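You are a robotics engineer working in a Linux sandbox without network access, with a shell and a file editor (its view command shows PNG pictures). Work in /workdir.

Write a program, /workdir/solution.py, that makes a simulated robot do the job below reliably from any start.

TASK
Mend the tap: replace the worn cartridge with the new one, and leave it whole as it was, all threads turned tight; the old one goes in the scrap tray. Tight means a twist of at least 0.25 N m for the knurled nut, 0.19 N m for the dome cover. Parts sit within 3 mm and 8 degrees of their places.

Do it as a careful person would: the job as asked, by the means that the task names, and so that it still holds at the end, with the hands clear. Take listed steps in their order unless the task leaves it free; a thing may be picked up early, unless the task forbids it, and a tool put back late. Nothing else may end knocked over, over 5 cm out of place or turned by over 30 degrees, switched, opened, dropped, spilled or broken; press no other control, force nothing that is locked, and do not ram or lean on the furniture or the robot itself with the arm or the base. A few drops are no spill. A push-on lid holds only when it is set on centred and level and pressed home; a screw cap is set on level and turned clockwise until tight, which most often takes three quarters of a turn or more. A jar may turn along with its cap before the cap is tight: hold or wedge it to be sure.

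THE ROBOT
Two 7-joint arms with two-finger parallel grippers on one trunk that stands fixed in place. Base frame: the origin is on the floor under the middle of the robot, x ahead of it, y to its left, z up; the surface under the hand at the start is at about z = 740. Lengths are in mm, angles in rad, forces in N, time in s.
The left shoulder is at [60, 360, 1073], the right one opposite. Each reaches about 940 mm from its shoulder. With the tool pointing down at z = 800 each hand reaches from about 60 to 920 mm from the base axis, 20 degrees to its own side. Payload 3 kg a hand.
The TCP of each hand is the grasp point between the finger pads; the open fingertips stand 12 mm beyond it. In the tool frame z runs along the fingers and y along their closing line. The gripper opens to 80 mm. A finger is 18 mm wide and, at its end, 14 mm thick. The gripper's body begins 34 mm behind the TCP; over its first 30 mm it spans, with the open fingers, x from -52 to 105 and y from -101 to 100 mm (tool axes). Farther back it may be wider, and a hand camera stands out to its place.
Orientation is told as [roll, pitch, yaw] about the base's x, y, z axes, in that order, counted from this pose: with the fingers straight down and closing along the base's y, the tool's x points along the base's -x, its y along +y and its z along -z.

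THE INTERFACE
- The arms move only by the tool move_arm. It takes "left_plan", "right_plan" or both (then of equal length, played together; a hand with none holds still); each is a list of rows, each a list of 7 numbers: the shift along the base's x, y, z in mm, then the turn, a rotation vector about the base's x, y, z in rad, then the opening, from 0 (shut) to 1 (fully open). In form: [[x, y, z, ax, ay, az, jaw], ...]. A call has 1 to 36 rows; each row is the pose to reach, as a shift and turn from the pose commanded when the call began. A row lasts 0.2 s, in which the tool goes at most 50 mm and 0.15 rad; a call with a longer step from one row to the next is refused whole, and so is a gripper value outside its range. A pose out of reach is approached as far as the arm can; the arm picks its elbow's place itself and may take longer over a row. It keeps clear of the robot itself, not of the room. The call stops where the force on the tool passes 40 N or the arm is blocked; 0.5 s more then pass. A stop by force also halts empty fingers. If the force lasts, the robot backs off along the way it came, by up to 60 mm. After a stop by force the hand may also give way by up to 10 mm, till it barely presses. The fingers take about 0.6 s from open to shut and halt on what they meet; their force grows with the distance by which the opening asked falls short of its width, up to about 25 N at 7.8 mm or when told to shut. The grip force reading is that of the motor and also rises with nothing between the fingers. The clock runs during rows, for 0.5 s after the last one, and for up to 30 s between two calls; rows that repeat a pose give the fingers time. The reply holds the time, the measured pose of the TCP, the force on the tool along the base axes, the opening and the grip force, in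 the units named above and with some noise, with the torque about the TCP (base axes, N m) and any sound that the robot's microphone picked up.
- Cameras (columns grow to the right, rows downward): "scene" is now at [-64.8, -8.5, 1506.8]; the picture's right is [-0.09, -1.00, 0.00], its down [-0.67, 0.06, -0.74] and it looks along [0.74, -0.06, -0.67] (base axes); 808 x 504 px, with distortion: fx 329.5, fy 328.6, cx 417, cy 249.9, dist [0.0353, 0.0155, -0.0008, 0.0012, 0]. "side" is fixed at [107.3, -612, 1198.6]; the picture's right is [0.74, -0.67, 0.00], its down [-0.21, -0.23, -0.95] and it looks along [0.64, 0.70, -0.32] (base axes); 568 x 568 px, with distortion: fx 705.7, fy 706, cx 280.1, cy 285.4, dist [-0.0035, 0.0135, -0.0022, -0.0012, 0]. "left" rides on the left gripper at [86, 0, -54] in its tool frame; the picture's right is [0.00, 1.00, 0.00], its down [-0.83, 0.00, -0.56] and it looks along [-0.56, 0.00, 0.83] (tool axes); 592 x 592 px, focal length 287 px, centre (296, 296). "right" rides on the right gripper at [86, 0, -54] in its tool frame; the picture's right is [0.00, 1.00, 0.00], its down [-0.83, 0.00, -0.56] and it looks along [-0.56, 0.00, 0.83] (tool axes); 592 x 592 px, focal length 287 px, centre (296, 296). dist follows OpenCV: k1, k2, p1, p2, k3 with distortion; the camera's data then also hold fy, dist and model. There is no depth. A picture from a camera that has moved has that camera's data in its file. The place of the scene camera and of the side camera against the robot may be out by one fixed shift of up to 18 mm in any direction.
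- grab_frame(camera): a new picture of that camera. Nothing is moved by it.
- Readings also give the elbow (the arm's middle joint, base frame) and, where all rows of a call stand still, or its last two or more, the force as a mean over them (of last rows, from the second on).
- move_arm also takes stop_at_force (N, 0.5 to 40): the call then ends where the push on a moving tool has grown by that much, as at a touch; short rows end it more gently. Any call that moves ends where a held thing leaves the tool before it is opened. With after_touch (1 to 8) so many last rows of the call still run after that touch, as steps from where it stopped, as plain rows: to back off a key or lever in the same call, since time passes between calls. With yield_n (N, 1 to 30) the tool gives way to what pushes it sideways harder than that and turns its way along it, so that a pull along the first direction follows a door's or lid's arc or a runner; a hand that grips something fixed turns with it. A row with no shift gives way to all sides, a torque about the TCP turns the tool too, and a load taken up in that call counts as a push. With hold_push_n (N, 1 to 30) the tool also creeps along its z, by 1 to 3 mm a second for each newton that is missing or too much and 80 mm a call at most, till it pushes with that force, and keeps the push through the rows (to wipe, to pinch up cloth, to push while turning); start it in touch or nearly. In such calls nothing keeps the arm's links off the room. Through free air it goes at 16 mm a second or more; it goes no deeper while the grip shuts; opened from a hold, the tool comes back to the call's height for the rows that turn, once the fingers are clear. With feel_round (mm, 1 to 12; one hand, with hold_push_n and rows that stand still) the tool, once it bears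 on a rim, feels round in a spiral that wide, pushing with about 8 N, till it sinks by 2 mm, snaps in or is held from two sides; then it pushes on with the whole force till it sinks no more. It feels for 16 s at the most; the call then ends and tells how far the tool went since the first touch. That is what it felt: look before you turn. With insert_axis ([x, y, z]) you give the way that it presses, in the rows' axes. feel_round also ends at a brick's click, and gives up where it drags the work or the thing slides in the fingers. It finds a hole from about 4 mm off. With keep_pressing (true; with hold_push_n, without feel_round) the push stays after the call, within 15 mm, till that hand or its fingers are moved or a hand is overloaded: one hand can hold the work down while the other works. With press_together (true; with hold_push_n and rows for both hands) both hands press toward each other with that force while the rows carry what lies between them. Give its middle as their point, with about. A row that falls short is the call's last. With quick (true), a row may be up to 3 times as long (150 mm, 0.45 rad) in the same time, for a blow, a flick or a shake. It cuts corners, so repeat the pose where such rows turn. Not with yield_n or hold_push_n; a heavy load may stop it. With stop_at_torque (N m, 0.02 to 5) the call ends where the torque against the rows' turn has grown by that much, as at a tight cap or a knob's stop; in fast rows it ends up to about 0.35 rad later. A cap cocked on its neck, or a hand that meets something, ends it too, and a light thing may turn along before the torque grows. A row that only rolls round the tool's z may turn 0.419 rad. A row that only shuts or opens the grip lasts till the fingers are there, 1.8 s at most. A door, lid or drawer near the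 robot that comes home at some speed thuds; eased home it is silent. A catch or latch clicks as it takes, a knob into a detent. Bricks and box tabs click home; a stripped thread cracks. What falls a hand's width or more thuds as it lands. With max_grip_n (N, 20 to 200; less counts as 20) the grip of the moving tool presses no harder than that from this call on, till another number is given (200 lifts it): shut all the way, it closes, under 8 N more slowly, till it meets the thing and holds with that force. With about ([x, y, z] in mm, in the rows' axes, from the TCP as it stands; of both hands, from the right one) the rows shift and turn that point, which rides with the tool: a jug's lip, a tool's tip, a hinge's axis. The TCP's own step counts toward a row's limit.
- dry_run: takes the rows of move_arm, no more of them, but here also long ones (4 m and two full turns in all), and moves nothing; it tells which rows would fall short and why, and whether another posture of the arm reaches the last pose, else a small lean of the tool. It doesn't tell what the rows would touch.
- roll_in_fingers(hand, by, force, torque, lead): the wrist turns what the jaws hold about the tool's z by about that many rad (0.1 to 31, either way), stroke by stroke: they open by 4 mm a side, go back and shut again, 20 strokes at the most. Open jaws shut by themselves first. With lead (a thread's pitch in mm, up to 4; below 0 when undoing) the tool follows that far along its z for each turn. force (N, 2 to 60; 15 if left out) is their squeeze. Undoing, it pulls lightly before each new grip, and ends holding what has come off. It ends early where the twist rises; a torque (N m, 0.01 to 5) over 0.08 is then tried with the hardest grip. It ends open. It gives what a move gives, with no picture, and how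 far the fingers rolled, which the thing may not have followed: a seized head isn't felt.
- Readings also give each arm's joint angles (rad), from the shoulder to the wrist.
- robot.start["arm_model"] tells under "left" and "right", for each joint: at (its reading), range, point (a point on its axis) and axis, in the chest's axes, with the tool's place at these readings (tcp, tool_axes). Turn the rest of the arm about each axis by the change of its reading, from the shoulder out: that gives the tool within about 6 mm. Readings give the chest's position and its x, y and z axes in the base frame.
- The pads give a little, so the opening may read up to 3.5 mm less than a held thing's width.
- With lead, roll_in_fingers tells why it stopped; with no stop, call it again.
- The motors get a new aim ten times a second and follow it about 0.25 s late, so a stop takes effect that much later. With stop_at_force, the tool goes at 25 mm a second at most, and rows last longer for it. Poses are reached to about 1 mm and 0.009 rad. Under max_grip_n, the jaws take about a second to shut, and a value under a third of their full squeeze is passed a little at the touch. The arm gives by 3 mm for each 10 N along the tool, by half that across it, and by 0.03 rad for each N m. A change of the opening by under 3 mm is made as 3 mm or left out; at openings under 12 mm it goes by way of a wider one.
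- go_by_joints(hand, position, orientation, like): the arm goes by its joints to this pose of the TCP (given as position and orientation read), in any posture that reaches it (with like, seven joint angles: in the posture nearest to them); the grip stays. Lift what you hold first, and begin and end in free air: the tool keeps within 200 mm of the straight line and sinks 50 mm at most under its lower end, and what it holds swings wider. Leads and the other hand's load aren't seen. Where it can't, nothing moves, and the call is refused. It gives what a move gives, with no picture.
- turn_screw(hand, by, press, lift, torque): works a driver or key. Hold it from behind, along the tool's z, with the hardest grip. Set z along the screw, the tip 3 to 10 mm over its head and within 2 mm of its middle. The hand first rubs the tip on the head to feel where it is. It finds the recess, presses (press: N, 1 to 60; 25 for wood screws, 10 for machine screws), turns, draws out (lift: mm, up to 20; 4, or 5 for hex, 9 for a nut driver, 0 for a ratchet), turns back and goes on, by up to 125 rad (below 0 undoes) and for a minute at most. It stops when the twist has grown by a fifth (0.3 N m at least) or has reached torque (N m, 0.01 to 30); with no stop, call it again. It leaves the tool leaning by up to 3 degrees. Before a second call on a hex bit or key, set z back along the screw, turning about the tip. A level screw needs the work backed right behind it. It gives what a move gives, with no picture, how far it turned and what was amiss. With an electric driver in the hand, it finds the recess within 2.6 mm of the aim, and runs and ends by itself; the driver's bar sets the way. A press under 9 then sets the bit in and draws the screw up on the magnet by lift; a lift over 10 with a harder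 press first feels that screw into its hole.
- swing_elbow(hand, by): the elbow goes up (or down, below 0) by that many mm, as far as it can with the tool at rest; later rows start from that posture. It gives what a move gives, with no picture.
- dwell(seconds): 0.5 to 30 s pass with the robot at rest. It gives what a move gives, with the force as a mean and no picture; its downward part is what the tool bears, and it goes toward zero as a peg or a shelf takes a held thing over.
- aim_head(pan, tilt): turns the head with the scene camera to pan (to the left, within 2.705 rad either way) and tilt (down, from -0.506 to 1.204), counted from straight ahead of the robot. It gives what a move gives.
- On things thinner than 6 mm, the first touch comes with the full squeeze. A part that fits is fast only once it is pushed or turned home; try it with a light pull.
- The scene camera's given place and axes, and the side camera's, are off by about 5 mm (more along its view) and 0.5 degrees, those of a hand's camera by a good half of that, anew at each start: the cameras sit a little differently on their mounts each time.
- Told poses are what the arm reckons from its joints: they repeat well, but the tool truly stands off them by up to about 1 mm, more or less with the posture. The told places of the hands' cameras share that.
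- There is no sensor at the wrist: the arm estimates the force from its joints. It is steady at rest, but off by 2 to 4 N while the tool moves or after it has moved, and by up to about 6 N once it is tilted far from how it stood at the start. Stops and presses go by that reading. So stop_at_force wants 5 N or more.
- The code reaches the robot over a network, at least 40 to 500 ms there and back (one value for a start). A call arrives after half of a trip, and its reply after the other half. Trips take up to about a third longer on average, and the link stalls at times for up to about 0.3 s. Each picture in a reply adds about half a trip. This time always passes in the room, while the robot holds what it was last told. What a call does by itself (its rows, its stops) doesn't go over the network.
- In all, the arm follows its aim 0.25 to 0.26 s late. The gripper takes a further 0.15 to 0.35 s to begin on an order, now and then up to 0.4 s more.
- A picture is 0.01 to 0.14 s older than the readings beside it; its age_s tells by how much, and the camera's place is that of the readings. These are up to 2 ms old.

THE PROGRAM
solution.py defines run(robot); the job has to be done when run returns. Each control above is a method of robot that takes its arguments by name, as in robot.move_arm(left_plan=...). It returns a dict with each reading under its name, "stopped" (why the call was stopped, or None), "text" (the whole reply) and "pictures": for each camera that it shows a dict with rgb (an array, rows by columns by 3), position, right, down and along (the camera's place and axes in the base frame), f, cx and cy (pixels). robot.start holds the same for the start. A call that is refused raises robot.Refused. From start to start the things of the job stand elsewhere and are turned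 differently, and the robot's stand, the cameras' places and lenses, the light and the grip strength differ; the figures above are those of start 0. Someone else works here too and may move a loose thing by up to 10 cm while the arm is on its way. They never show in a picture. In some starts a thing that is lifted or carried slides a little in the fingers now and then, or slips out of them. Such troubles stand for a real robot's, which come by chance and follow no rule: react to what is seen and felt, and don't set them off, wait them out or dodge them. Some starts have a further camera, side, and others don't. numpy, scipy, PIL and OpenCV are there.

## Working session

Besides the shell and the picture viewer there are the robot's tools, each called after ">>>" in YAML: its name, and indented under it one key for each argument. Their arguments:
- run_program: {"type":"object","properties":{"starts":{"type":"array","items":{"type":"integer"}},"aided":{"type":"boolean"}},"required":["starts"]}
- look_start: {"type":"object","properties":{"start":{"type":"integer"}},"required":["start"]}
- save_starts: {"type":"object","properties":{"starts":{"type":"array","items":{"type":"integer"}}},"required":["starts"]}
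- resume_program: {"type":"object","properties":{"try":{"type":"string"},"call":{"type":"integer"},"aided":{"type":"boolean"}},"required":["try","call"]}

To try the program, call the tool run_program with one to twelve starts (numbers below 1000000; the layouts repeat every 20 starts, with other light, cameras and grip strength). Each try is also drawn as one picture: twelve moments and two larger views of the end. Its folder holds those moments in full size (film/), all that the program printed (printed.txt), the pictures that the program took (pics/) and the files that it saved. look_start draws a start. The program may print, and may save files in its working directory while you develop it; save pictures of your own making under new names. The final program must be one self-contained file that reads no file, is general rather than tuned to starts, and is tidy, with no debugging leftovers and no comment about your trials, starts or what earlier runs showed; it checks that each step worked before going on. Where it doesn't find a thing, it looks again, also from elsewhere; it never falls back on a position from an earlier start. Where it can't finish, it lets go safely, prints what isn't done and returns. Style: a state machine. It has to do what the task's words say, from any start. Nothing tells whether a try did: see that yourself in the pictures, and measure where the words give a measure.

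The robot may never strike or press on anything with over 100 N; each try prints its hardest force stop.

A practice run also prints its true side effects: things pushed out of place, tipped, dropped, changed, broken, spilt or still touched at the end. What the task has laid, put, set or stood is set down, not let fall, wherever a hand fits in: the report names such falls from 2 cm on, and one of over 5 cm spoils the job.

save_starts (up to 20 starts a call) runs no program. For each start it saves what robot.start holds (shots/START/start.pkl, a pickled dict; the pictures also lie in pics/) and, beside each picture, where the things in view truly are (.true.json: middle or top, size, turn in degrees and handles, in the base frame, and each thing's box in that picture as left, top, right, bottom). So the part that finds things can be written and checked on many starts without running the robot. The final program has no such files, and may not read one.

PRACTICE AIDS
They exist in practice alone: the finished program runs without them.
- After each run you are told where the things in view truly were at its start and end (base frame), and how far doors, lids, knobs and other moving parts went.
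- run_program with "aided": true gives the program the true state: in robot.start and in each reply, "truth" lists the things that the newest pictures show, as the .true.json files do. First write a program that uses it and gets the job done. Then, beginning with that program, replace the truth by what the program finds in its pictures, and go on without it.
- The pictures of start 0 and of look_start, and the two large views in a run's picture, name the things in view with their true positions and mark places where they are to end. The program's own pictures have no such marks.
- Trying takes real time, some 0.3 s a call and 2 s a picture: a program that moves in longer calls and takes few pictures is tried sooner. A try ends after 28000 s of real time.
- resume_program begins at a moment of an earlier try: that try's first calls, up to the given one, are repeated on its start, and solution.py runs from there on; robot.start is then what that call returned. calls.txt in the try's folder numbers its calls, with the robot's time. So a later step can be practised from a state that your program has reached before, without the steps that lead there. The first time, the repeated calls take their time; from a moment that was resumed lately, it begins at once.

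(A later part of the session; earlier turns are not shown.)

```bash
cd /workdir && awk '$1>=335 && $1<=420' runs/015_start7/log.txt | cut -c1-260
```

```text
 335  526.2    picture left
 335  526.2 LOCATE dome cover [641.5 375.1 752.2] yaw 0.0 tilt 0.0 ERR [0.5 0.1 0.2] 112.0 truetilt 0
 337  528.6    move l 5 [-84.3 -12.1   0. ] -0.54  -> [640.6, 376.9, 952.0] [0.002, -0.001, -0.4] F [0.7, 1.9, 2.0] Mz -0.04 op 74.7 0.1 
 338  529.6    move l 1 [ 0.9 -1.8  0.4] -0.00  -> [642.0, 374.5, 952.2] [0.0, -0.001, -0.396] F [0.1, 2.2, 1.7] Mz 0.0 op 74.7 0.1 
 339  531.3    move l 5 [   0.     0.  -155.2] 0.00  -> [642.7, 374.9, 797.4] [0.002, -0.001, -0.396] F [0.0, -0.1, 2.1] Mz -0.16 op 74.7 0.0 
 340  531.3    picture left
 341  532.6    move l 1 [-0.5  0.   0. ] 0.00  -> [641.7, 374.6, 797.4] [0.0, -0.001, -0.396] F [1.2, 0.5, 1.8] Mz -0.09 op 74.7 0.1 
 342  535.0    move l 8 [  0.   0. -30.] 0.00 {'stop_at_force': 10} -> [641.5, 374.9, 767.8] [0.0, -0.001, -0.396] F [1.2, -0.2, 3.4] Mz 0.04 op 74.7 0.1 
 343  537.0    move l 2 [0. 0. 0.] 0.00 {'max_grip_n': 200} -> [641.5, 374.9, 767.8] [0.0, -0.001, -0.396] F [1.2, -0.3, 3.5] Mz 0.05 op 54.2 38.7 
 344  538.1    move l 2 [ 0.  0. 12.] 0.00  -> [641.5, 374.9, 779.1] [0.0, -0.001, -0.396] F [-0.1, 1.4, -0.9] Mz -0.03 op 54.2 39.1 
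 345  538.1    picture left
 345  538.1 HELD dome cover True [-0.4  0.5 -0.3] tilt 0.2 | [641.4 375.5 763.8] yaw 0.0 tilt 0.2 ERR [0.4 0.5 0.8] 112.0 truetilt 0
 345  538.1 STATE SEAT dome cover left
 347  540.7    move l 7 [  0.    0.  173.2] 0.00  -> [641.8, 374.9, 880.1] [0.0, -0.001, -0.396] F [0.5, 1.3, 0.2] Mz 0.13 op 0.0 30.0 ['stopped in row 5 (left hand): the held thing left the tool; the commanded pose is now the measured one']
 347  540.7 PRINT SEAT: the left hand did not get where it should
 347  540.7 STATE RECOVER dome cover left
 348  542.1    move l 3 [ 0.   0.  72.3] 0.00  -> [641.6, 374.5, 951.9] [0.0, -0.001, -0.396] F [0.8, -0.8, 0.5] Mz 0.09 op 0.0 29.9 
 350  543.3    move l 1 [18.6 -6.4 20. ] -0.00  -> [660.0, 368.5, 972.2] [0.0, 0.001, -0.396] F [-0.3, 0.6, 1.3] Mz 0.02 op 0.0 30.4 
 350  543.3 PRINT RECOVER: the dome cover has slipped out of the fingers
 350  543.3 STATE RECOVER dome cover left
 350  543.3 STATE CHOOSE dome cover left
 350  543.3 STATE PICK_UP dome cover left
 352  544.9    move l 3 [ 86.   -8.3 -19.8] 0.30  -> [746.6, 359.7, 953.0] [0.0, 0.002, -0.096] F [-0.8, -0.3, 1.0] Mz -0.01 op 0.0 30.2 
 353  544.9    picture left
 355  546.7    move l 1 [-19.    8.1   0. ] -0.00  -> [726.9, 368.3, 952.6] [0.0, 0.0, -0.098] F [1.0, -0.6, 1.7] Mz -0.12 op 0.0 30.3 
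 356  546.7    picture left
 356  546.7 LOCATE dome cover [641.2 376.8 752.1] yaw 0.0 tilt 0.0 ERR [1.2 0.8 0.1] 112.0 truetilt 0
 358  548.7    move l 3 [-85.8   8.5   0. ] -0.30  -> [641.5, 376.3, 952.4] [0.0, 0.002, -0.405] F [1.3, 0.6, 2.3] Mz 0.04 op 75.5 0.1 
 359  550.4    move l 5 [   0.     0.  -155.3] 0.00  -> [641.8, 376.6, 797.5] [0.0, 0.004, -0.403] F [0.0, -0.5, 1.7] Mz 0.12 op 75.5 0.1 
 360  550.4    picture left
 361  551.8    move l 1 [-0.3 -0.1  0. ] 0.00  -> [641.5, 376.7, 797.1] [-0.002, 0.004, -0.403] F [0.1, -0.1, 1.2] Mz 0.15 op 75.5 0.0 
 362  554.1    move l 8 [  0.   0. -30.] 0.00 {'stop_at_force': 10} -> [641.2, 376.8, 767.7] [-0.002, 0.004, -0.402] F [1.0, 0.8, 3.0] Mz 0.11 op 75.5 0.1 
 363  556.2    move l 2 [0. 0. 0.] 0.00 {'max_grip_n': 200} -> [641.2, 376.7, 766.9] [-0.001, 0.003, -0.403] F [0.4, 0.1, 3.3] Mz 0.04 op 54.2 38.7 
 364  557.4    move l 2 [ 0.  0. 12.] 0.00  -> [641.1, 376.5, 779.1] [-0.001, 0.003, -0.403] F [0.9, -0.2, 1.0] Mz -0.18 op 54.2 39.4 
 365  557.4    picture left
 365  557.4 HELD dome cover True [-0.3  0.7  1.1] tilt 0.4 | [641.1 377.3 765.2] yaw 0.0 tilt 0.2 ERR [0.1 0.3 1.2] 112.0 truetilt 0
 365  557.4 STATE SEAT dome cover left
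 367  559.4    move l 7 [  0.    0.  173.3] 0.00  -> [640.7, 375.9, 874.9] [0.0, -0.003, -0.403] F [1.0, 0.5, 1.6] Mz -0.2 op 43.0 0.0 ['stopped in row 4 (left hand): the held thing left the tool; the commanded pose is now the measured one']
 367  559.4 PRINT SEAT: the left hand did not get where it should
 367  559.4 STATE RECOVER dome cover left
 368  560.9    move l 4 [ 0.   0.  77.5] -0.00  -> [640.4, 375.8, 952.5] [0.0, -0.003, -0.402] F [1.5, -0.4, 0.5] Mz -0.08 op 0.0 30.7 
 370  562.1    move l 1 [19.6 -7.6 20. ] 0.00  -> [660.3, 368.7, 972.0] [0.0, 0.0, -0.401] F [-0.5, 0.5, 0.5] Mz -0.1 op 0.0 29.9 
 370  562.1 PRINT RECOVER: the dome cover has slipped out of the fingers
 370  562.1 STATE RECOVER dome cover left
 370  562.1 STATE CHOOSE dome cover left
 370  562.1 STATE PICK_UP dome cover left
 372  563.7    move l 3 [ 85.6  -9.  -19.6] 0.30  -> [745.4, 359.3, 953.2] [-0.002, 0.004, -0.103] F [-0.8, 0.5, 1.5] Mz -0.03 op 0.0 29.8 
 373  563.7    picture left
 375  565.4    move l 1 [-19.3   7.9   0. ] 0.00  -> [726.1, 367.3, 952.6] [-0.002, 0.002, -0.105] F [2.3, 0.2, 1.9] Mz 0.06 op 0.0 31.0 
 376  565.4    picture left
 376  565.4 LOCATE dome cover [641.3 375.9 752.1] yaw 0.0 tilt 0.0 ERR [ 1.3 -0.1  0.1] 111.0 truetilt 0
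 378  567.4    move l 3 [-85.4   8.3   0. ] -0.30  -> [640.8, 375.4, 952.7] [0.002, -0.005, -0.402] F [0.7, 0.8, 1.6] Mz 0.23 op 75.5 0.1 
 379  569.2    move l 5 [   0.     0.  -155.3] 0.00  -> [641.3, 375.7, 798.0] [0.002, -0.002, -0.398] F [0.0, 0.3, 1.5] Mz 0.11 op 75.5 0.1 
 380  569.2    picture left
 381  570.5    move l 1 [-0.6  0.1  0. ] 0.00  -> [641.1, 375.8, 797.5] [0.0, -0.002, -0.398] F [0.4, -0.1, 1.2] Mz 0.08 op 75.5 0.0 
 382  572.9    move l 8 [  0.   0. -30.] 0.00 {'stop_at_force': 10} -> [640.4, 375.7, 767.4] [0.0, -0.002, -0.398] F [0.1, 1.0, 1.9] Mz -0.13 op 75.5 0.1 
 383  575.1    move l 2 [0. 0. 0.] 0.00 {'max_grip_n': 200} -> [640.4, 375.6, 767.4] [0.0, -0.002, -0.398] F [0.0, 1.2, 2.0] Mz -0.13 op 54.2 38.8 
 384  576.2    move l 2 [ 0.  0. 12.] 0.00  -> [640.8, 375.5, 779.7] [0.0, -0.002, -0.398] F [1.4, -0.1, 0.2] Mz -0.02 op 54.2 39.1 
 385  576.2    picture left
 385  576.2 HELD dome cover True [-0.1  0.4  0. ] tilt 0.1 | [641.  375.9 764.7] yaw -0.0 tilt 0.2 ERR [ 1.  -0.1  0.7] 111.0 truetilt 0
 385  576.2 STATE SEAT dome cover left
 387  579.0    move l 7 [  0.    0.  173.3] 0.00  -> [640.3, 375.5, 953.2] [0.0, -0.002, -0.398] F [0.2, 1.5, -0.8] Mz -0.15 op 54.2 39.1 
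 388  581.0    move l 6 [  71.1 -170.     0. ] 0.54  -> [711.6, 205.9, 952.4] [0.002, 0.002, 0.134] F [-0.4, 1.5, 1.3] Mz 0.12 op 54.2 38.7 
 389  581.0    picture left
 389  581.0 TAP [642.6 196.2 752.4] yaw -179.8 tilt 0.0 ERR [1.6 0.2 0.4] 0.2 truetilt 0 [0.77, 0.67]
 390  582.6    move l 2 [-69.2  -9.8   0. ] 0.00  -> [642.3, 195.8, 952.7] [0.002, 0.004, 0.141] F [1.0, -0.4, 1.3] Mz -0.06 op 54.2 39.1 
 391  583.7    move l 2 [  0.   0. -27.] 0.00  -> [642.5, 195.8, 925.1] [0.002, 0.002, 0.141] F [1.4, 0.3, 2.3] Mz 0.2 op 54.2 39.2 
 392  583.7    picture left
 392  583.7 HELD dome cover True [0.2 0.1 0.5] tilt 0.2 | [642.6 196.  910.6] yaw 30.9 tilt 0.3 ERR [0.6 0.  0.6] 110.9 truetilt 0
 393  585.5    move l 3 [-0.2 -0.2 -6. ] 0.00  -> [642.9, 195.6, 919.4] [0.002, 0.002, 0.141] F [0.8, 1.4, 3.1] Mz -0.03 op 54.2 38.8 
 394  586.4    move l 1 [-0.2  0.2  0. ] 0.00  -> [642.8, 195.6, 919.5] [0.002, 0.002, 0.141] F [0.8, 1.5, 3.0] Mz -0.02 op 54.2 38.9 
 395  587.4    move l 1 [-0.2  0.2  0. ] 0.00  -> [641.8, 195.7, 919.3] [0.002, 0.002, 0.141] F [1.1, 1.3, 2.9] Mz 0.01 op 54.2 38.9 
 396  588.3    move l 1 [0.3 0.1 0. ] 0.00  -> [641.8, 195.7, 919.3] [0.002, 0.002, 0.141] F [1.0, 1.2, 3.0] Mz 0.0 op 54.2 38.9 
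 397  595.4    move l 32 [  0.    0.  -47.9] 0.00 {'stop_at_force': 8} -> [642.1, 196.1, 874.7] [0.002, 0.002, 0.141] F [-0.3, -0.7, 3.4] Mz 0.2 op 54.2 38.4 ['stopped in row 31 (left hand): the force on the tool changed by as much as was asked; the commanded 
 397  595.4 SINK True foot [-0.3  0.2  0.8]
 397  595.4 STATE FASTEN dome cover left
 398  596.8    move l 1 [ 0.   0.  -1.5] -0.00 {'max_grip_n': 20} -> [642.1, 196.1, 874.7] [0.002, 0.002, 0.141] F [0.3, -0.2, 5.6] Mz 0.21 op 54.6 20.1 
 399  599.4    move l 9 [ 0.   0.  -0.6] -2.40 {'stop_at_torque': 0.35} -> [641.4, 195.8, 874.2] [0.002, -0.002, -2.264] F [-2.8, -0.8, 5.7] Mz 0.24 op 54.6 20.4 
 400  601.3    move l 2 [0. 0. 0.] 0.00  -> [641.4, 195.8, 874.2] [0.002, -0.002, -2.267] F [0.5, 0.1, 2.6] Mz 0.25 op 67.5 0.0 
 400  601.3 TWIST -0.01
 401  602.3    move l 1 [0.5 0.1 1.5] 0.00  -> [642.3, 196.6, 874.2] [0.002, -0.002, -2.267] F [0.3, 0.5, 1.3] Mz 0.24 op 67.5 0.0 
 402  604.3    move l 6 [0. 0. 0.] 2.40  -> [642.8, 196.2, 873.9] [-0.005, -0.003, 0.15] F [1.8, 1.1, 2.6] Mz 0.14 op 67.5 0.1 
 403  606.2    move l 2 [0. 0. 0.] 0.00  -> [642.8, 196.1, 873.7] [-0.005, -0.004, 0.134] F [0.8, 1.4, 3.0] Mz 0.06 op 54.6 19.6 
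 404  607.1    move l 1 [ 0.   0.  -1.5] 0.00 {'max_grip_n': 20} -> [642.8, 196.1, 873.7] [-0.005, -0.004, 0.134] F [0.4, 1.6, 5.4] Mz 0.05 op 54.6 19.3 
 405  609.5    move l 8 [ 0.   0.  -0.6] -2.40 {'stop_at_torque': 0.35} -> [641.1, 195.1, 873.2] [-0.004, -0.002, -2.267] F [-5.3, -0.3, 5.4] Mz 0.05 op 54.6 19.5 
 406  611.4    move l 2 [0. 0. 0.] 0.00  -> [641.1, 195.1, 873.2] [-0.004, -0.002, -2.269] F [0.7, 0.5, 1.7] Mz 0.07 op 66.6 0.0 
 406  611.4 TWIST -0.02
 407  612.5    move l 1 [0.  0.  1.5] 0.00  -> [642.8, 196.5, 873.1] [-0.006, -0.002, -2.26] F [-0.3, -1.1, 0.8] Mz -0.02 op 66.6 0.2 
 408  614.4    move l 6 [0. 0. 0.] 2.40  -> [642.9, 197.1, 873.9] [-0.007, -0.004, 0.147] F [1.1, -0.4, 1.9] Mz -0.15 op 66.6 0.1 
 409  616.4    move l 2 [0. 0. 0.] 0.00  -> [642.9, 196.4, 873.9] [-0.005, -0.003, 0.138] F [1.5, -0.8, 2.0] Mz -0.13 op 54.4 19.2 
 410  617.3    move l 1 [ 0.   0.  -1.5] 0.00 {'max_grip_n': 20} -> [642.9, 196.4, 873.9] [-0.007, -0.003, 0.14] F [0.0, -0.2, 6.1] Mz -0.13 op 54.4 18.6 
 411  620.9    move l 8 [ 0.   0.  -0.6] -2.40 {'stop_at_torque': 0.35} -> [641.2, 195.2, 873.1] [-0.004, -0.005, -2.262] F [-6.6, 1.1, 7.5] Mz 0.03 op 54.4 19.0 
 412  622.9    move l 2 [0. 0. 0.] 0.00  -> [641.1, 195.2, 873.1] [-0.004, -0.003, -2.262] F [0.8, 1.2, 2.0] Mz -0.01 op 67.4 0.1 
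 412  622.9 TWIST 0.04
 413  623.8    move l 1 [0.  0.  1.5] 0.00  -> [643.0, 196.2, 873.0] [-0.004, -0.005, -2.262] F [-0.3, 1.3, 1.7] Mz 0.11 op 67.4 0.1 
 414  625.7    move l 6 [0. 0. 0.] 2.40  -> [643.4, 196.9, 872.4] [-0.005, 0.0, 0.147] F [-0.3, 0.0, 0.9] Mz -0.11 op 67.4 0.2 
 415  627.7    move l 2 [0. 0. 0.] 0.00  -> [643.3, 196.5, 872.3] [-0.005, 0.0, 0.139] F [0.3, 0.8, 0.3] Mz -0.03 op 54.2 19.1 
 416  628.6    move l 1 [ 0.   0.  -1.5] 0.00 {'max_grip_n': 20} -> [643.3, 196.5, 872.3] [-0.005, -0.002, 0.139] F [2.9, 0.7, 1.6] Mz -0.05 op 54.2 18.7 
 417  631.0    move l 8 [ 0.   0.  -0.6] -2.40 {'stop_at_torque': 0.35} -> [641.3, 195.1, 872.0] [-0.005, -0.002, -2.264] F [-5.2, -1.2, 5.7] Mz 0.02 op 54.2 19.1 
 418  632.9    move l 2 [0. 0. 0.] 0.00  -> [641.3, 195.1, 872.0] [-0.005, -0.002, -2.265] F [1.1, 0.2, 2.2] Mz -0.01 op 67.2 0.1 
 418  632.9 TWIST 0.03
 419  633.9    move l 1 [0.  0.  1.5] 0.00  -> [642.9, 196.2, 872.1] [-0.005, -0.002, -2.265] F [-0.5, -0.6, 2.8] Mz -0.04 op 67.2 0.1 
 420  636.0    move l 6 [0. 0. 0.] 2.40  -> [642.9, 196.3, 872.6] [-0.005, -0.004, 0.149] F [1.7, 0.3, 1.8] Mz 0.06 op 67.2 0.0 
```

```bash
cd /workdir && awk '$1>=420 && $1<=470' runs/015_start7/log.txt | cut -c1-250; grep TWIST runs/015_start7/log.txt | tr '\n' ';'
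```

```text
 420  636.0    move l 6 [0. 0. 0.] 2.40  -> [642.9, 196.3, 872.6] [-0.005, -0.004, 0.149] F [1.7, 0.3, 1.8] Mz 0.06 op 67.2 0.0 
 421  638.0    move l 2 [0. 0. 0.] 0.00  -> [642.8, 196.4, 872.5] [-0.004, -0.002, 0.136] F [1.8, 0.6, 1.7] Mz 0.09 op 53.8 19.5 
 422  639.1    move l 1 [ 0.   0.  -1.5] 0.00 {'max_grip_n': 20} -> [642.8, 196.4, 872.5] [-0.006, -0.002, 0.136] F [1.2, 0.8, 4.1] Mz 0.1 op 53.8 19.0 
 423  641.4    move l 8 [ 0.   0.  -0.6] -2.40 {'stop_at_torque': 0.35} -> [641.3, 195.6, 871.8] [-0.003, -0.003, -2.259] F [-3.4, -0.2, 5.9] Mz 0.09 op 53.8 19.6 
 424  643.4    move l 2 [0. 0. 0.] 0.00  -> [641.2, 195.6, 871.8] [-0.003, -0.002, -2.257] F [0.6, 0.5, 0.8] Mz 0.1 op 66.9 0.0 
 424  643.4 TWIST -0.01
 425  644.3    move l 1 [0.  0.  1.5] 0.00  -> [642.2, 196.6, 872.0] [-0.003, -0.003, -2.257] F [-0.1, 0.6, 1.3] Mz 0.08 op 66.9 0.0 
 426  646.3    move l 6 [0. 0. 0.] 2.40  -> [643.1, 196.8, 872.0] [-0.003, -0.002, 0.145] F [1.0, -0.2, 2.6] Mz -0.05 op 66.9 0.1 
 427  648.2    move l 2 [0. 0. 0.] 0.00  -> [642.8, 196.4, 871.6] [-0.002, -0.002, 0.138] F [1.1, 0.8, 1.4] Mz -0.02 op 53.8 19.2 
 428  649.2    move l 1 [ 0.   0.  -1.5] 0.00 {'max_grip_n': 20} -> [642.8, 196.4, 871.5] [-0.002, -0.002, 0.138] F [0.6, 0.6, 3.7] Mz -0.02 op 53.8 20.0 
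 429  650.6    move l 8 [ 0.   0.  -0.6] -2.40 {'stop_at_torque': 0.35} -> [642.8, 195.8, 871.1] [0.0, -0.002, -0.469] F [0.7, 1.0, 2.7] Mz -0.06 op 54.1 16.2 ['stopped in row 3 (left hand): the torque grew by the amount asked; the commanded pose is 
 430  651.8    move l 2 [0. 0. 0.] -0.00  -> [642.8, 195.8, 871.1] [0.0, 0.0, -0.471] F [0.1, 1.2, 2.4] Mz 0.03 op 66.9 0.1 
 430  651.8 TWIST -0.09
 431  652.7    move l 1 [-0.2  0.4  0.6] 0.00  -> [643.0, 195.8, 871.9] [0.0, -0.001, -0.471] F [0.0, 1.1, 2.5] Mz 0.03 op 66.9 0.0 
 432  653.8    move l 2 [0. 0. 0.] 0.61  -> [643.0, 196.3, 871.7] [-0.003, 0.0, 0.143] F [1.0, -0.4, 1.0] Mz 0.09 op 66.9 0.0 
 433  655.8    move l 2 [0. 0. 0.] 0.00  -> [642.9, 196.2, 871.7] [-0.002, 0.0, 0.14] F [0.7, 0.1, 1.4] Mz -0.06 op 54.6 18.9 
 434  656.7    move l 1 [ 0.   0.  -1.5] 0.00 {'max_grip_n': 20} -> [642.9, 196.2, 871.7] [-0.002, 0.0, 0.14] F [0.0, 0.2, 3.6] Mz -0.05 op 54.6 18.2 
 435  657.9    move l 8 [ 0.   0.  -0.6] -2.40 {'stop_at_torque': 0.35} -> [642.8, 196.0, 870.7] [0.0, 0.002, -0.115] F [-1.1, 0.6, 2.4] Mz -0.3 op 54.4 18.2 ['stopped in row 2 (left hand): the torque grew by the amount asked; the commanded pose is n
 436  659.1    move l 2 [0. 0. 0.] -0.00  -> [642.8, 196.0, 870.7] [0.0, 0.002, -0.115] F [-1.2, 1.0, 2.2] Mz -0.25 op 67.2 0.1 
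 436  659.1 TWIST -0.05
 437  660.0    move l 1 [-0.2  0.2  0.9] 0.00  -> [642.9, 196.0, 871.8] [0.0, 0.002, -0.115] F [-0.4, 1.6, 1.7] Mz -0.21 op 67.2 0.0 
 438  660.9    move l 1 [0. 0. 0.] 0.26  -> [643.0, 196.5, 871.4] [-0.002, 0.002, 0.143] F [0.0, -0.1, 1.2] Mz -0.03 op 67.2 0.0 
 439  663.0    move l 2 [0. 0. 0.] 0.00  -> [643.0, 196.3, 872.5] [0.0, 0.002, 0.139] F [0.2, 0.4, 3.0] Mz -0.02 op 54.6 19.2 
 440  664.0    move l 1 [ 0.   0.  -1.5] 0.00 {'max_grip_n': 20} -> [643.0, 196.3, 872.5] [0.0, 0.002, 0.139] F [-0.6, 0.7, 5.0] Mz 0.0 op 54.6 19.5 
 441  665.2    move l 8 [ 0.   0.  -0.6] -2.40 {'stop_at_torque': 0.35} -> [642.7, 196.0, 871.3] [0.0, 0.002, -0.128] F [-0.5, 0.1, 1.3] Mz 0.0 op 54.6 19.1 ['stopped in row 3 (left hand): the torque grew by the amount asked; the commanded pose is no
 442  666.3    move l 2 [0. 0. 0.] -0.00  -> [642.8, 196.0, 871.5] [0.0, 0.002, -0.128] F [0.8, -0.1, 2.1] Mz 0.05 op 67.5 0.0 
 442  666.3 TWIST -0.05
 443  667.2    move l 1 [-0.1  0.2  0.2] 0.00  -> [642.8, 195.9, 871.5] [0.0, 0.002, -0.128] F [0.7, 0.1, 2.0] Mz 0.03 op 67.5 0.1 
 444  668.3    move l 1 [0. 0. 0.] 0.27  -> [642.8, 196.1, 871.8] [-0.002, 0.004, 0.141] F [0.1, 0.4, 1.7] Mz 0.01 op 67.5 0.1 
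 445  670.4    move l 2 [0. 0. 0.] 0.00  -> [643.1, 196.2, 871.8] [-0.002, 0.002, 0.143] F [0.0, 0.0, 1.9] Mz -0.07 op 53.8 19.2 
 446  671.3    move l 1 [ 0.   0.  -1.5] 0.00 {'max_grip_n': 20} -> [643.1, 196.2, 871.8] [-0.002, 0.002, 0.143] F [-1.5, 0.6, 5.9] Mz -0.06 op 53.8 19.4 
 447  672.4    move l 8 [ 0.   0.  -0.6] -2.40 {'stop_at_torque': 0.35} -> [643.1, 196.1, 871.4] [-0.002, 0.002, 0.021] F [0.4, 1.0, 1.8] Mz -0.02 op 53.8 19.5 ['stopped in row 2 (left hand): the torque grew by the amount asked; the commanded pose is
 448  673.6    move l 2 [0. 0. 0.] 0.00  -> [643.1, 196.1, 871.3] [-0.002, 0.002, 0.021] F [0.5, 2.0, 1.5] Mz -0.07 op 66.7 0.1 
 448  673.6 TWIST 0.05
 449  674.5    move l 1 [-0.5  0.1  0. ] 0.00  -> [643.1, 196.1, 871.4] [-0.002, 0.002, 0.021] F [0.4, 1.8, 1.4] Mz -0.09 op 66.7 0.0 
 450  675.5    move l 1 [0. 0. 0.] 0.12  -> [643.0, 196.3, 871.3] [-0.002, 0.002, 0.138] F [0.0, 0.0, 1.0] Mz -0.02 op 66.7 0.1 
 451  677.2    move l 2 [0. 0. 0.] 0.00  -> [642.9, 196.2, 871.3] [-0.002, 0.002, 0.138] F [0.3, -0.2, 0.9] Mz -0.02 op 54.4 19.6 
 452  678.1    move l 1 [ 0.   0.  -1.5] 0.00 {'max_grip_n': 20} -> [642.9, 196.2, 871.3] [-0.002, 0.002, 0.138] F [-0.4, 0.2, 3.1] Mz -0.02 op 54.4 19.4 
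 453  679.3    move l 8 [ 0.   0.  -0.6] -2.40 {'stop_at_torque': 0.35} -> [643.2, 195.6, 870.9] [0.0, 0.002, -0.12] F [0.5, 1.8, 2.0] Mz 0.03 op 54.2 18.9 ['stopped in row 3 (left hand): the torque grew by the amount asked; the commanded pose is now
 454  681.0    move l 2 [0. 0. 0.] 0.00  -> [643.2, 195.6, 870.9] [0.0, 0.002, -0.12] F [1.0, 0.7, 1.6] Mz 0.09 op 67.4 0.1 
 454  681.0 TWIST -0.06
 455  681.9    move l 1 [-0.6  0.6  0.5] 0.00  -> [643.2, 196.7, 871.3] [0.0, 0.002, -0.12] F [0.9, 0.9, 1.0] Mz 0.04 op 67.4 0.1 
 456  682.9    move l 1 [0. 0. 0.] 0.26  -> [643.1, 196.6, 872.2] [-0.002, 0.002, 0.143] F [0.0, 0.8, 0.8] Mz -0.16 op 67.4 0.1 
 457  684.8    move l 2 [0. 0. 0.] 0.00  -> [643.2, 196.4, 871.9] [-0.002, 0.002, 0.143] F [3.3, -0.5, 1.9] Mz -0.02 op 54.6 19.0 
 458  685.8    move l 1 [ 0.   0.  -1.5] 0.00 {'max_grip_n': 20} -> [643.2, 196.4, 871.9] [-0.002, 0.002, 0.143] F [1.7, 0.0, 5.4] Mz -0.01 op 54.6 18.9 
 459  687.0    move l 8 [ 0.   0.  -0.6] -2.40 {'stop_at_torque': 0.35} -> [642.3, 196.2, 871.0] [0.0, 0.0, -0.175] F [-0.9, 1.3, 2.9] Mz -0.29 op 54.6 19.1 ['stopped in row 3 (left hand): the torque grew by the amount asked; the commanded pose is no
 460  688.5    move l 2 [0. 0. 0.] 0.00  -> [642.3, 196.2, 871.0] [0.0, 0.0, -0.175] F [0.1, 0.1, 1.8] Mz -0.18 op 66.6 0.1 
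 460  688.5 TWIST -0.11
 461  689.5    move l 1 [ 0.3 -0.   0.4] 0.00  -> [642.3, 196.3, 871.0] [0.0, 0.0, -0.175] F [0.0, 0.0, 1.7] Mz -0.18 op 66.6 0.1 
 462  690.5    move l 1 [0. 0. 0.] 0.32  -> [642.6, 196.6, 871.2] [-0.002, 0.0, 0.153] F [1.2, 1.0, -0.2] Mz 0.0 op 66.6 0.0 
 463  692.3    move l 2 [0. 0. 0.] 0.00  -> [642.9, 196.3, 871.3] [-0.002, 0.0, 0.143] F [1.2, 1.0, 0.1] Mz -0.05 op 54.4 19.1 
 464  693.2    move l 1 [ 0.   0.  -1.5] 0.00 {'max_grip_n': 20} -> [642.9, 196.3, 871.3] [-0.002, 0.0, 0.143] F [-0.5, 1.6, 4.1] Mz -0.06 op 54.4 19.2 
 465  694.4    move l 8 [ 0.   0.  -0.6] -2.40 {'stop_at_torque': 0.35} -> [643.0, 196.4, 870.8] [0.0, 0.0, -0.113] F [0.5, 1.8, 1.5] Mz -0.04 op 55.0 21.3 ['stopped in row 3 (left hand): the torque grew by the amount asked; the commanded pose is now
 466  695.9    move l 2 [0. 0. 0.] -0.00  -> [643.0, 196.4, 870.8] [0.0, 0.0, -0.113] F [0.5, 0.6, 1.1] Mz -0.02 op 67.0 0.0 
 466  695.9 TWIST -0.02
 467  696.9    move l 1 [-0.4 -0.2  0.6] 0.00  -> [643.0, 196.4, 870.8] [0.0, 0.0, -0.113] F [0.6, 0.5, 1.1] Mz -0.01 op 67.0 0.0 
 468  697.8    move l 1 [0. 0. 0.] 0.25  -> [643.1, 196.7, 871.5] [-0.002, 0.0, 0.145] F [0.2, -0.7, 1.6] Mz 0.1 op 67.0 0.1 
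 469  699.8    move l 2 [0. 0. 0.] 0.00  -> [643.0, 196.3, 871.2] [0.0, 0.0, 0.141] F [0.2, -0.9, 1.6] Mz 0.1 op 54.1 19.5 
 470  700.7    move l 1 [ 0.   0.  -1.5] 0.00 {'max_grip_n': 20} -> [643.0, 196.3, 871.2] [0.0, 0.0, 0.141] F [-0.6, -0.6, 3.9] Mz 0.09 op 54.1 19.8 
 273  426.7 TWIST -0.03; 279  436.4 TWIST 0.01; 285  446.7 TWIST 0.01; 291  456.7 TWIST -0.04; 297  468.1 TWIST 0.01; 303  478.2 TWIST 0.04; 309  488.5 TWIST 0.02; 315  498.1 TWIST -0.13; 321  508.9 TWIST 0.33; 326  516.3 TWIST 0.63; 400  601.3 TWIST -0.01; 406  611.4 TWIST -0.02; 412  622.9 TWIST 0.04; 418  632.9 TWIST 0.03; 424  643.4 TWIST -0.01; 430  651.8 TWIST -0.09; 436  659.1 TWIST -0.05; 442  666.3 TWIST -0.05; 448  673.6 TWIST 0.05; 454  681.0 TWIST -0.06; 460  688.5 TWIST -0.11; 466  695.9 TWIST -0.02; 472  703.5 TWIST -0.04; 478  711.2 TWIST 0.09; 484  718.4 TWIST 0.00; 490  725.7 TWIST -0.15; 496  732.9 TWIST -0.01; 502  740.3 TWIST -0.06; 508  747.8 TWIST -0.08; 514  755.2 TWIST -0.08; 520  762.3 TWIST -0.02; 526  770.1 TWIST -0.07; 532  777.9 TWIST -0.10; 538  785.8 TWIST -0.01; 544  792.8 TWIST -0.02; 550  799.8 TWIST 0.00; 556  807.0 TWIST -0.28; 562  814.9 TWIST 0.00; 568  822.0 TWIST -0.03; 574  829.6 TWIST -0.13; 580  837.2 TWIST -0.11; 586  844.6 TWIST -0.04; 595  855.5 TWIST 0.34;
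```

```bash
cd /workdir && awk '$1>=570 && $1<=641' runs/015_start7/log.txt | cut -c1-230; ls runs/015_start7 | grep -v pkl; cat runs/015_start7/printed.txt
```

```text
 570  823.8    move l 1 [0. 0. 0.] 0.21  -> [643.1, 196.5, 871.7] [-0.002, 0.002, 0.145] F [0.9, 0.1, 2.3] Mz 0.03 op 66.7 0.0 
 571  825.8    move l 2 [0. 0. 0.] 0.00  -> [643.1, 196.2, 871.7] [-0.002, 0.002, 0.141] F [0.8, 0.8, 2.4] Mz 0.09 op 54.6 19.5 
 572  826.7    move l 1 [ 0.   0.  -1.5] 0.00 {'max_grip_n': 20} -> [643.1, 196.2, 871.7] [-0.002, 0.002, 0.141] F [-0.7, 1.2, 6.3] Mz 0.08 op 54.6 19.2 
 573  828.1    move l 8 [ 0.   0.  -0.6] -2.40 {'stop_at_torque': 0.35} -> [643.7, 196.1, 870.9] [0.0, 0.0, -0.225] F [1.7, -0.1, 2.2] Mz -0.15 op 54.2 17.9 ['stopped in row 2 (left hand): the torque grew by the amount asked; the 
 574  829.6    move l 2 [0. 0. 0.] -0.00  -> [643.7, 196.1, 870.9] [0.0, -0.002, -0.216] F [0.9, 0.1, 1.7] Mz -0.02 op 67.4 0.0 
 574  829.6 TWIST -0.13
 575  830.5    move l 1 [-1.1  0.1  0.5] 0.00  -> [642.7, 196.0, 870.7] [0.0, -0.002, -0.216] F [1.5, -0.4, 1.3] Mz -0.09 op 67.4 0.1 
 576  831.5    move l 1 [0. 0. 0.] 0.37  -> [642.9, 196.1, 871.8] [-0.002, 0.0, 0.155] F [-0.1, -0.3, 1.0] Mz 0.1 op 67.4 0.1 
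 577  833.4    move l 2 [0. 0. 0.] 0.00  -> [642.9, 195.8, 871.7] [-0.002, 0.0, 0.149] F [0.3, 0.5, 1.5] Mz 0.06 op 54.4 18.8 
 578  834.4    move l 1 [ 0.   0.  -1.5] 0.00 {'max_grip_n': 20} -> [642.9, 195.8, 871.7] [-0.002, 0.0, 0.149] F [-1.3, 1.1, 5.8] Mz 0.07 op 54.4 19.0 
 579  835.6    move l 8 [ 0.   0.  -0.6] -2.40 {'stop_at_torque': 0.35} -> [642.8, 195.9, 870.7] [0.0, 0.0, -0.188] F [2.0, 0.4, 1.2] Mz -0.04 op 54.1 18.2 ['stopped in row 2 (left hand): the torque grew by the amount asked; the c
 580  837.2    move l 2 [0. 0. 0.] 0.00  -> [642.8, 195.9, 870.7] [0.0, 0.0, -0.18] F [2.1, 0.4, 0.5] Mz 0.07 op 67.0 0.1 
 580  837.2 TWIST -0.11
 581  838.1    move l 1 [-0.2  0.3  0.7] 0.00  -> [642.5, 195.9, 871.9] [0.0, 0.0, -0.18] F [1.4, 0.7, -0.2] Mz 0.09 op 67.0 0.0 
 582  839.0    move l 1 [0. 0. 0.] 0.33  -> [642.7, 196.3, 871.7] [-0.002, 0.0, 0.15] F [0.2, 0.1, 2.3] Mz -0.1 op 67.0 0.2 
 583  841.0    move l 2 [0. 0. 0.] 0.00  -> [642.7, 195.8, 871.8] [-0.002, 0.0, 0.145] F [0.6, -2.1, 1.4] Mz -0.13 op 54.2 19.4 
 584  842.0    move l 1 [ 0.   0.  -1.5] 0.00 {'max_grip_n': 20} -> [642.7, 195.8, 871.8] [-0.002, 0.0, 0.145] F [-1.2, -1.8, 5.3] Mz -0.12 op 54.2 19.1 
 585  843.0    move l 8 [ 0.   0.  -0.6] -2.40 {'stop_at_torque': 0.35} -> [642.7, 195.9, 871.2] [0.0, 0.0, 0.108] F [-1.4, -0.8, 1.3] Mz -0.06 op 53.8 17.1 ['stopped in row 2 (left hand): the torque grew by the amount asked; the 
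 586  844.6    move l 2 [0. 0. 0.] 0.00  -> [643.4, 196.0, 871.4] [0.0, 0.0, 0.108] F [-1.1, 1.1, 0.9] Mz -0.02 op 66.7 0.1 
 586  844.6 TWIST -0.04
 587  845.6    move l 1 [-0.1  0.3  0.2] 0.00  -> [643.4, 196.0, 871.4] [0.0, 0.0, 0.108] F [-1.2, 1.2, 0.8] Mz -0.03 op 66.7 0.0 
 588  846.6    move l 1 [0. 0. 0.] 0.03  -> [643.4, 195.9, 871.4] [0.0, 0.0, 0.136] F [-0.6, 0.5, 1.6] Mz -0.01 op 66.7 0.0 
 589  848.7    move l 2 [0. 0. 0.] 0.00  -> [643.4, 195.9, 871.4] [0.0, 0.0, 0.134] F [-0.6, 0.2, 1.6] Mz -0.02 op 53.8 19.9 
 590  850.4    move l 2 [0. 0. 0.] 0.00 {'max_grip_n': 200} -> [643.4, 195.9, 871.4] [0.0, 0.0, 0.134] F [-0.6, 0.4, 1.6] Mz -0.02 op 53.4 37.8 
 591  851.3    move l 1 [0. 0. 0.] -0.03  -> [643.4, 195.9, 871.4] [0.0, 0.0, 0.115] F [-0.2, 0.6, 2.4] Mz 0.3 op 53.4 38.1 
 592  852.3    move l 1 [0. 0. 0.] -0.03  -> [643.4, 195.9, 871.4] [0.0, 0.0, 0.087] F [-0.9, -0.1, 1.8] Mz 0.27 op 53.4 37.5 
 593  853.2    move l 1 [0. 0. 0.] -0.03  -> [643.4, 195.9, 871.4] [0.0, 0.0, 0.056] F [0.2, 0.1, 1.3] Mz 0.29 op 53.4 38.1 
 594  854.2    move l 1 [0. 0. 0.] -0.03  -> [643.4, 195.9, 871.4] [0.0, 0.0, 0.028] F [-0.4, 0.6, 1.1] Mz 0.36 op 53.4 38.0 
 595  855.5    move l 2 [0. 0. 0.] 0.00  -> [643.4, 195.9, 871.3] [0.0, 0.0, 0.019] F [-0.4, 1.3, 1.0] Mz 0.02 op 67.5 0.0 
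 595  855.5 TWIST 0.34
 596  856.5    move l 1 [0. 0. 0.] 0.12  -> [643.5, 196.3, 872.3] [0.0, 0.0, 0.136] F [-0.4, -0.1, 1.4] Mz 0.07 op 67.5 0.0 
 596  856.5 PRINT The dome cover is tight at 0.34 N m.
 597  858.0    move l 4 [ 0.  0. 81.] 0.00  -> [643.1, 196.5, 952.4] [0.0, 0.0, 0.136] F [1.0, 1.3, 0.6] Mz 0.1 op 67.5 0.0 
 599  859.5    move l 3 [69.3  9.8  0. ] 0.00  -> [712.4, 206.6, 953.6] [0.0, 0.002, 0.134] F [-0.6, 1.0, 1.6] Mz -0.09 op 67.5 0.0 
 600  859.5 TRUTH MOVED old mixer tap [577.0, 196.0, 810.0] -90.0 -> [580.0, 202.0, 810.0] -95.0 0
 600  859.5    picture left
 600  859.5 TAP [644.4 196.1 752.4] yaw 175.0 tilt 0.0 ERR [ 0.6 -0.3  0.4] -0.0 truetilt 0 [0.8, 0.75]
 600  859.5 STATE CHOOSE dome cover left
 600  859.5 STATE PICK_UP lever left
 602  862.5    move l 7 [-145.9  181.4    0. ] -0.00  -> [566.5, 387.9, 952.3] [-0.002, -0.002, 0.134] F [1.5, 0.0, 1.0] Mz -0.16 op 67.5 0.1 
 603  862.5    picture left
 603  862.5 LOCATE lever [481.1 376.1 752.3] yaw -22.2 tilt 0.0 ERR [ 0.3 -0.2  0.3] 0.8 truetilt 0
 605  865.0    move l 5 [-84.9 -11.3   0. ] -0.53  -> [481.4, 375.9, 952.5] [0.002, -0.004, -0.389] F [2.0, 0.7, 1.9] Mz 0.06 op 63.5 0.0 
 606  866.7    move l 5 [   0.     0.  -146.1] 0.00  -> [481.2, 376.8, 806.3] [0.0, -0.002, -0.385] F [-0.7, -0.5, 2.1] Mz -0.11 op 63.5 0.0 
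 607  866.7    picture left
 608  868.0    move l 1 [-0.4 -0.   0. ] 0.00  -> [481.1, 376.7, 806.5] [0.0, -0.003, -0.385] F [-0.5, -0.5, 1.9] Mz -0.12 op 63.5 0.1 
 609  870.8    move l 10 [  0.   0. -39.] 0.00 {'stop_at_force': 10} -> [481.8, 375.9, 767.8] [0.0, -0.003, -0.385] F [0.3, 0.6, 2.1] Mz 0.28 op 63.5 0.0 
 610  872.8    move l 2 [0. 0. 0.] 0.00 {'max_grip_n': 200} -> [481.6, 376.1, 767.7] [0.0, -0.003, -0.385] F [0.3, 1.0, 2.2] Mz 0.28 op 43.4 39.8 
 611  874.0    move l 2 [ 0.  0. 12.] 0.00  -> [481.2, 376.3, 779.8] [0.0, -0.002, -0.385] F [0.9, 0.6, -0.4] Mz 0.07 op 43.4 39.5 
 612  874.0    picture left
 612  874.0 HELD lever True [ 0.3  0.5 -0.6] tilt 0.3 | [481.7 376.7 764.2] yaw -23.0 tilt 0.2 ERR [0.8 0.3 0.2] 0.0 truetilt 0
 612  874.0 STATE SEAT lever left
 614  876.9    move l 7 [  0.    0.  173.1] 0.00  -> [481.1, 376.2, 952.7] [0.0, -0.002, -0.385] F [-0.9, 0.3, -0.2] Mz 0.2 op 43.4 39.0 
 615  882.5    move l 24 [  93.9 -175.     0. ] -2.83  -> [575.8, 201.6, 952.6] [-0.003, -0.002, 3.07] F [-0.5, 0.0, 0.1] Mz 0.09 op 43.4 39.1 
 616  882.5    picture left
 616  882.5 TAP [644.4 196.5 752.4] yaw 175.1 tilt 0.0 ERR [0.6 0.1 0.4] 0.1 truetilt 0 [0.89, 0.92]
 617  884.0    move l 2 [69.8 -4.6  0. ] 0.00  -> [644.7, 197.5, 952.4] [-0.003, -0.002, 3.07] F [-0.4, 0.0, -0.4] Mz 0.07 op 43.4 38.9 
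 618  885.3    move l 2 [  0.    0.  -26.4] 0.00  -> [645.2, 196.9, 926.3] [-0.003, 0.0, 3.072] F [0.4, -0.9, 1.5] Mz 0.07 op 43.4 38.9 
 619  885.3    picture left
 619  885.3 HELD lever True [-1.3 -0.4 -1.2] tilt 0.3 | [646.6 197.2 910.1] yaw 175.3 tilt 0.4 ERR [0.5 0.6 0.1] 0.3 truetilt 0
 620  886.9    move l 2 [-1.4 -0.3 -4.9] -0.00  -> [644.2, 196.9, 921.5] [-0.003, 0.0, 3.061] F [1.0, -0.9, 1.4] Mz 0.13 op 43.4 39.4 
 621  887.8    move l 1 [-0.6 -0.4  0. ] 0.00  -> [643.0, 195.8, 921.2] [-0.003, 0.0, 3.063] F [1.8, 0.7, 1.1] Mz 0.08 op 43.4 38.6 
 622  891.6    move l 15 [  0.    0.  -21.1] 0.00 {'stop_at_force': 8} -> [643.0, 196.0, 902.2] [-0.003, 0.0, 3.063] F [0.9, 0.4, 4.1] Mz 0.18 op 43.4 38.8 
 622  891.6 SINK True foot [ 0.  -0.2 -0.4]
 622  891.6 STATE FASTEN lever left
 623  893.1    move l 2 [0. 0. 0.] 0.00  -> [642.9, 196.1, 900.1] [-0.003, -0.002, 3.063] F [1.9, 1.5, 3.6] Mz 0.18 op 56.3 0.0 
 624  894.5    move l 3 [ 0.   0.  52.3] 0.00  -> [642.9, 196.1, 951.8] [-0.003, -0.002, 3.063] F [0.2, 0.3, 0.5] Mz 0.17 op 56.3 0.0 
 625  896.2    move l 1 [2.  0.6 0. ] 0.00  -> [644.9, 196.2, 952.6] [-0.002, -0.002, 3.063] F [0.4, -0.3, 1.5] Mz 0.07 op 0.0 28.4 
 626  897.5    move l 3 [  0.   0. -24.] 0.00  -> [645.2, 197.0, 929.2] [-0.002, -0.002, 3.063] F [-0.2, 0.2, 2.4] Mz 0.13 op 0.0 29.4 
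 627  898.9    move l 3 [ 0.  0. -2.] 0.00  -> [645.4, 197.0, 926.2] [-0.002, -0.002, 3.063] F [1.3, 0.1, 2.7] Mz -0.1 op 0.0 28.4 
 628  900.2    move l 3 [ 0.  0. -2.] 0.00  -> [645.3, 197.1, 925.1] [-0.002, -0.002, 3.063] F [0.7, -0.1, 2.5] Mz -0.04 op 0.0 28.3 
 629  901.5    move l 3 [ 0.  0. -2.] 0.00  -> [645.5, 197.0, 925.0] [-0.002, 0.0, 3.063] F [-0.3, 0.2, 6.6] Mz -0.02 op 0.0 28.8 
 630  902.9    move l 3 [ 0.  0. -2.] 0.00  -> [645.5, 197.0, 925.0] [-0.002, 0.0, 3.063] F [-1.4, 0.8, 10.2] Mz -0.03 op 0.0 28.2 
 631  904.2    move l 3 [ 0.  0. -2.] 0.00  -> [645.4, 197.0, 924.9] [-0.002, 0.004, 3.063] F [-0.6, 1.1, 13.7] Mz -0.02 op 0.0 28.1 
 632  905.7    move l 3 [ 0.  0. -2.] 0.00  -> [645.5, 197.0, 924.9] [-0.002, 0.004, 3.063] F [-1.8, 1.5, 17.4] Mz -0.03 op 0.0 28.6 
 633  907.0    move l 3 [ 0.  0. -2.] 0.00  -> [645.6, 196.9, 924.8] [-0.002, 0.004, 3.063] F [-3.1, 1.9, 21.0] Mz -0.03 op 0.0 28.6 
 634  908.4    move l 3 [ 0.  0. -2.] 0.00  -> [645.6, 196.7, 923.8] [-0.002, 0.002, 3.063] F [-4.6, 2.5, 22.4] Mz 0.02 op 0.0 28.7 ['heard: snap']
 635  910.1    move l 5 [ 0.  0. 33.] 0.00  -> [644.9, 196.9, 945.7] [-0.002, -0.002, 3.063] F [0.3, 0.1, 0.8] Mz 0.0 op 0.0 28.9 
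 636  911.0    move l 1 [0. 0. 7.] 0.00  -> [644.5, 196.9, 952.5] [-0.002, -0.002, 3.063] F [1.5, 0.6, 0.8] Mz 0.02 op 0.0 29.0 
 638  912.4    move l 2 [-69.8   5.1   0. ] 0.00  -> [575.1, 201.7, 952.1] [-0.002, 0.002, 3.063] F [2.0, 0.5, 0.9] Mz 0.03 op 0.0 28.7 
 639  912.4    picture left
 639  912.4 TAP [644.2 196.3 752.4] yaw 175.1 tilt 0.0 ERR [ 0.5 -0.1  0.4] 0.1 truetilt 0 [0.8, 0.97]
 639  912.4 STATE CHOOSE lever left
 639  912.4 STATE INSPECT lever left
 640  918.6    move l 25 [-161.6  263.3  129.6] 2.98  -> [413.2, 465.1, 1082.9] [-0.003, -0.005, -0.242] F [0.7, -0.3, 1.9] Mz -0.17 op 79.8 0.2 
 641  919.8    move l 2 [-12.9  21.1  10.4] 0.24  -> [400.7, 486.2, 1092.5] [-0.004, -0.005, 0.002] F [1.5, -0.1, 0.4] Mz 0.11 op 79.8 0.1 
 641  919.8 PRINT The tap is mended.
 641  919.8 END cpu 13
calls.txt
film
film.png
log.txt
pics
printed.txt
solution.py
[327 517s] The knurled nut is tight at 0.63 N m.
[347 541s] SEAT: the left hand did not get where it should
[350 543s] RECOVER: the dome cover has slipped out of the fingers
[367 559s] SEAT: the left hand did not get where it should
[370 562s] RECOVER: the dome cover has slipped out of the fingers
[596 856s] The dome cover is tight at 0.34 N m.
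[641 920s] The tap is mended.
```

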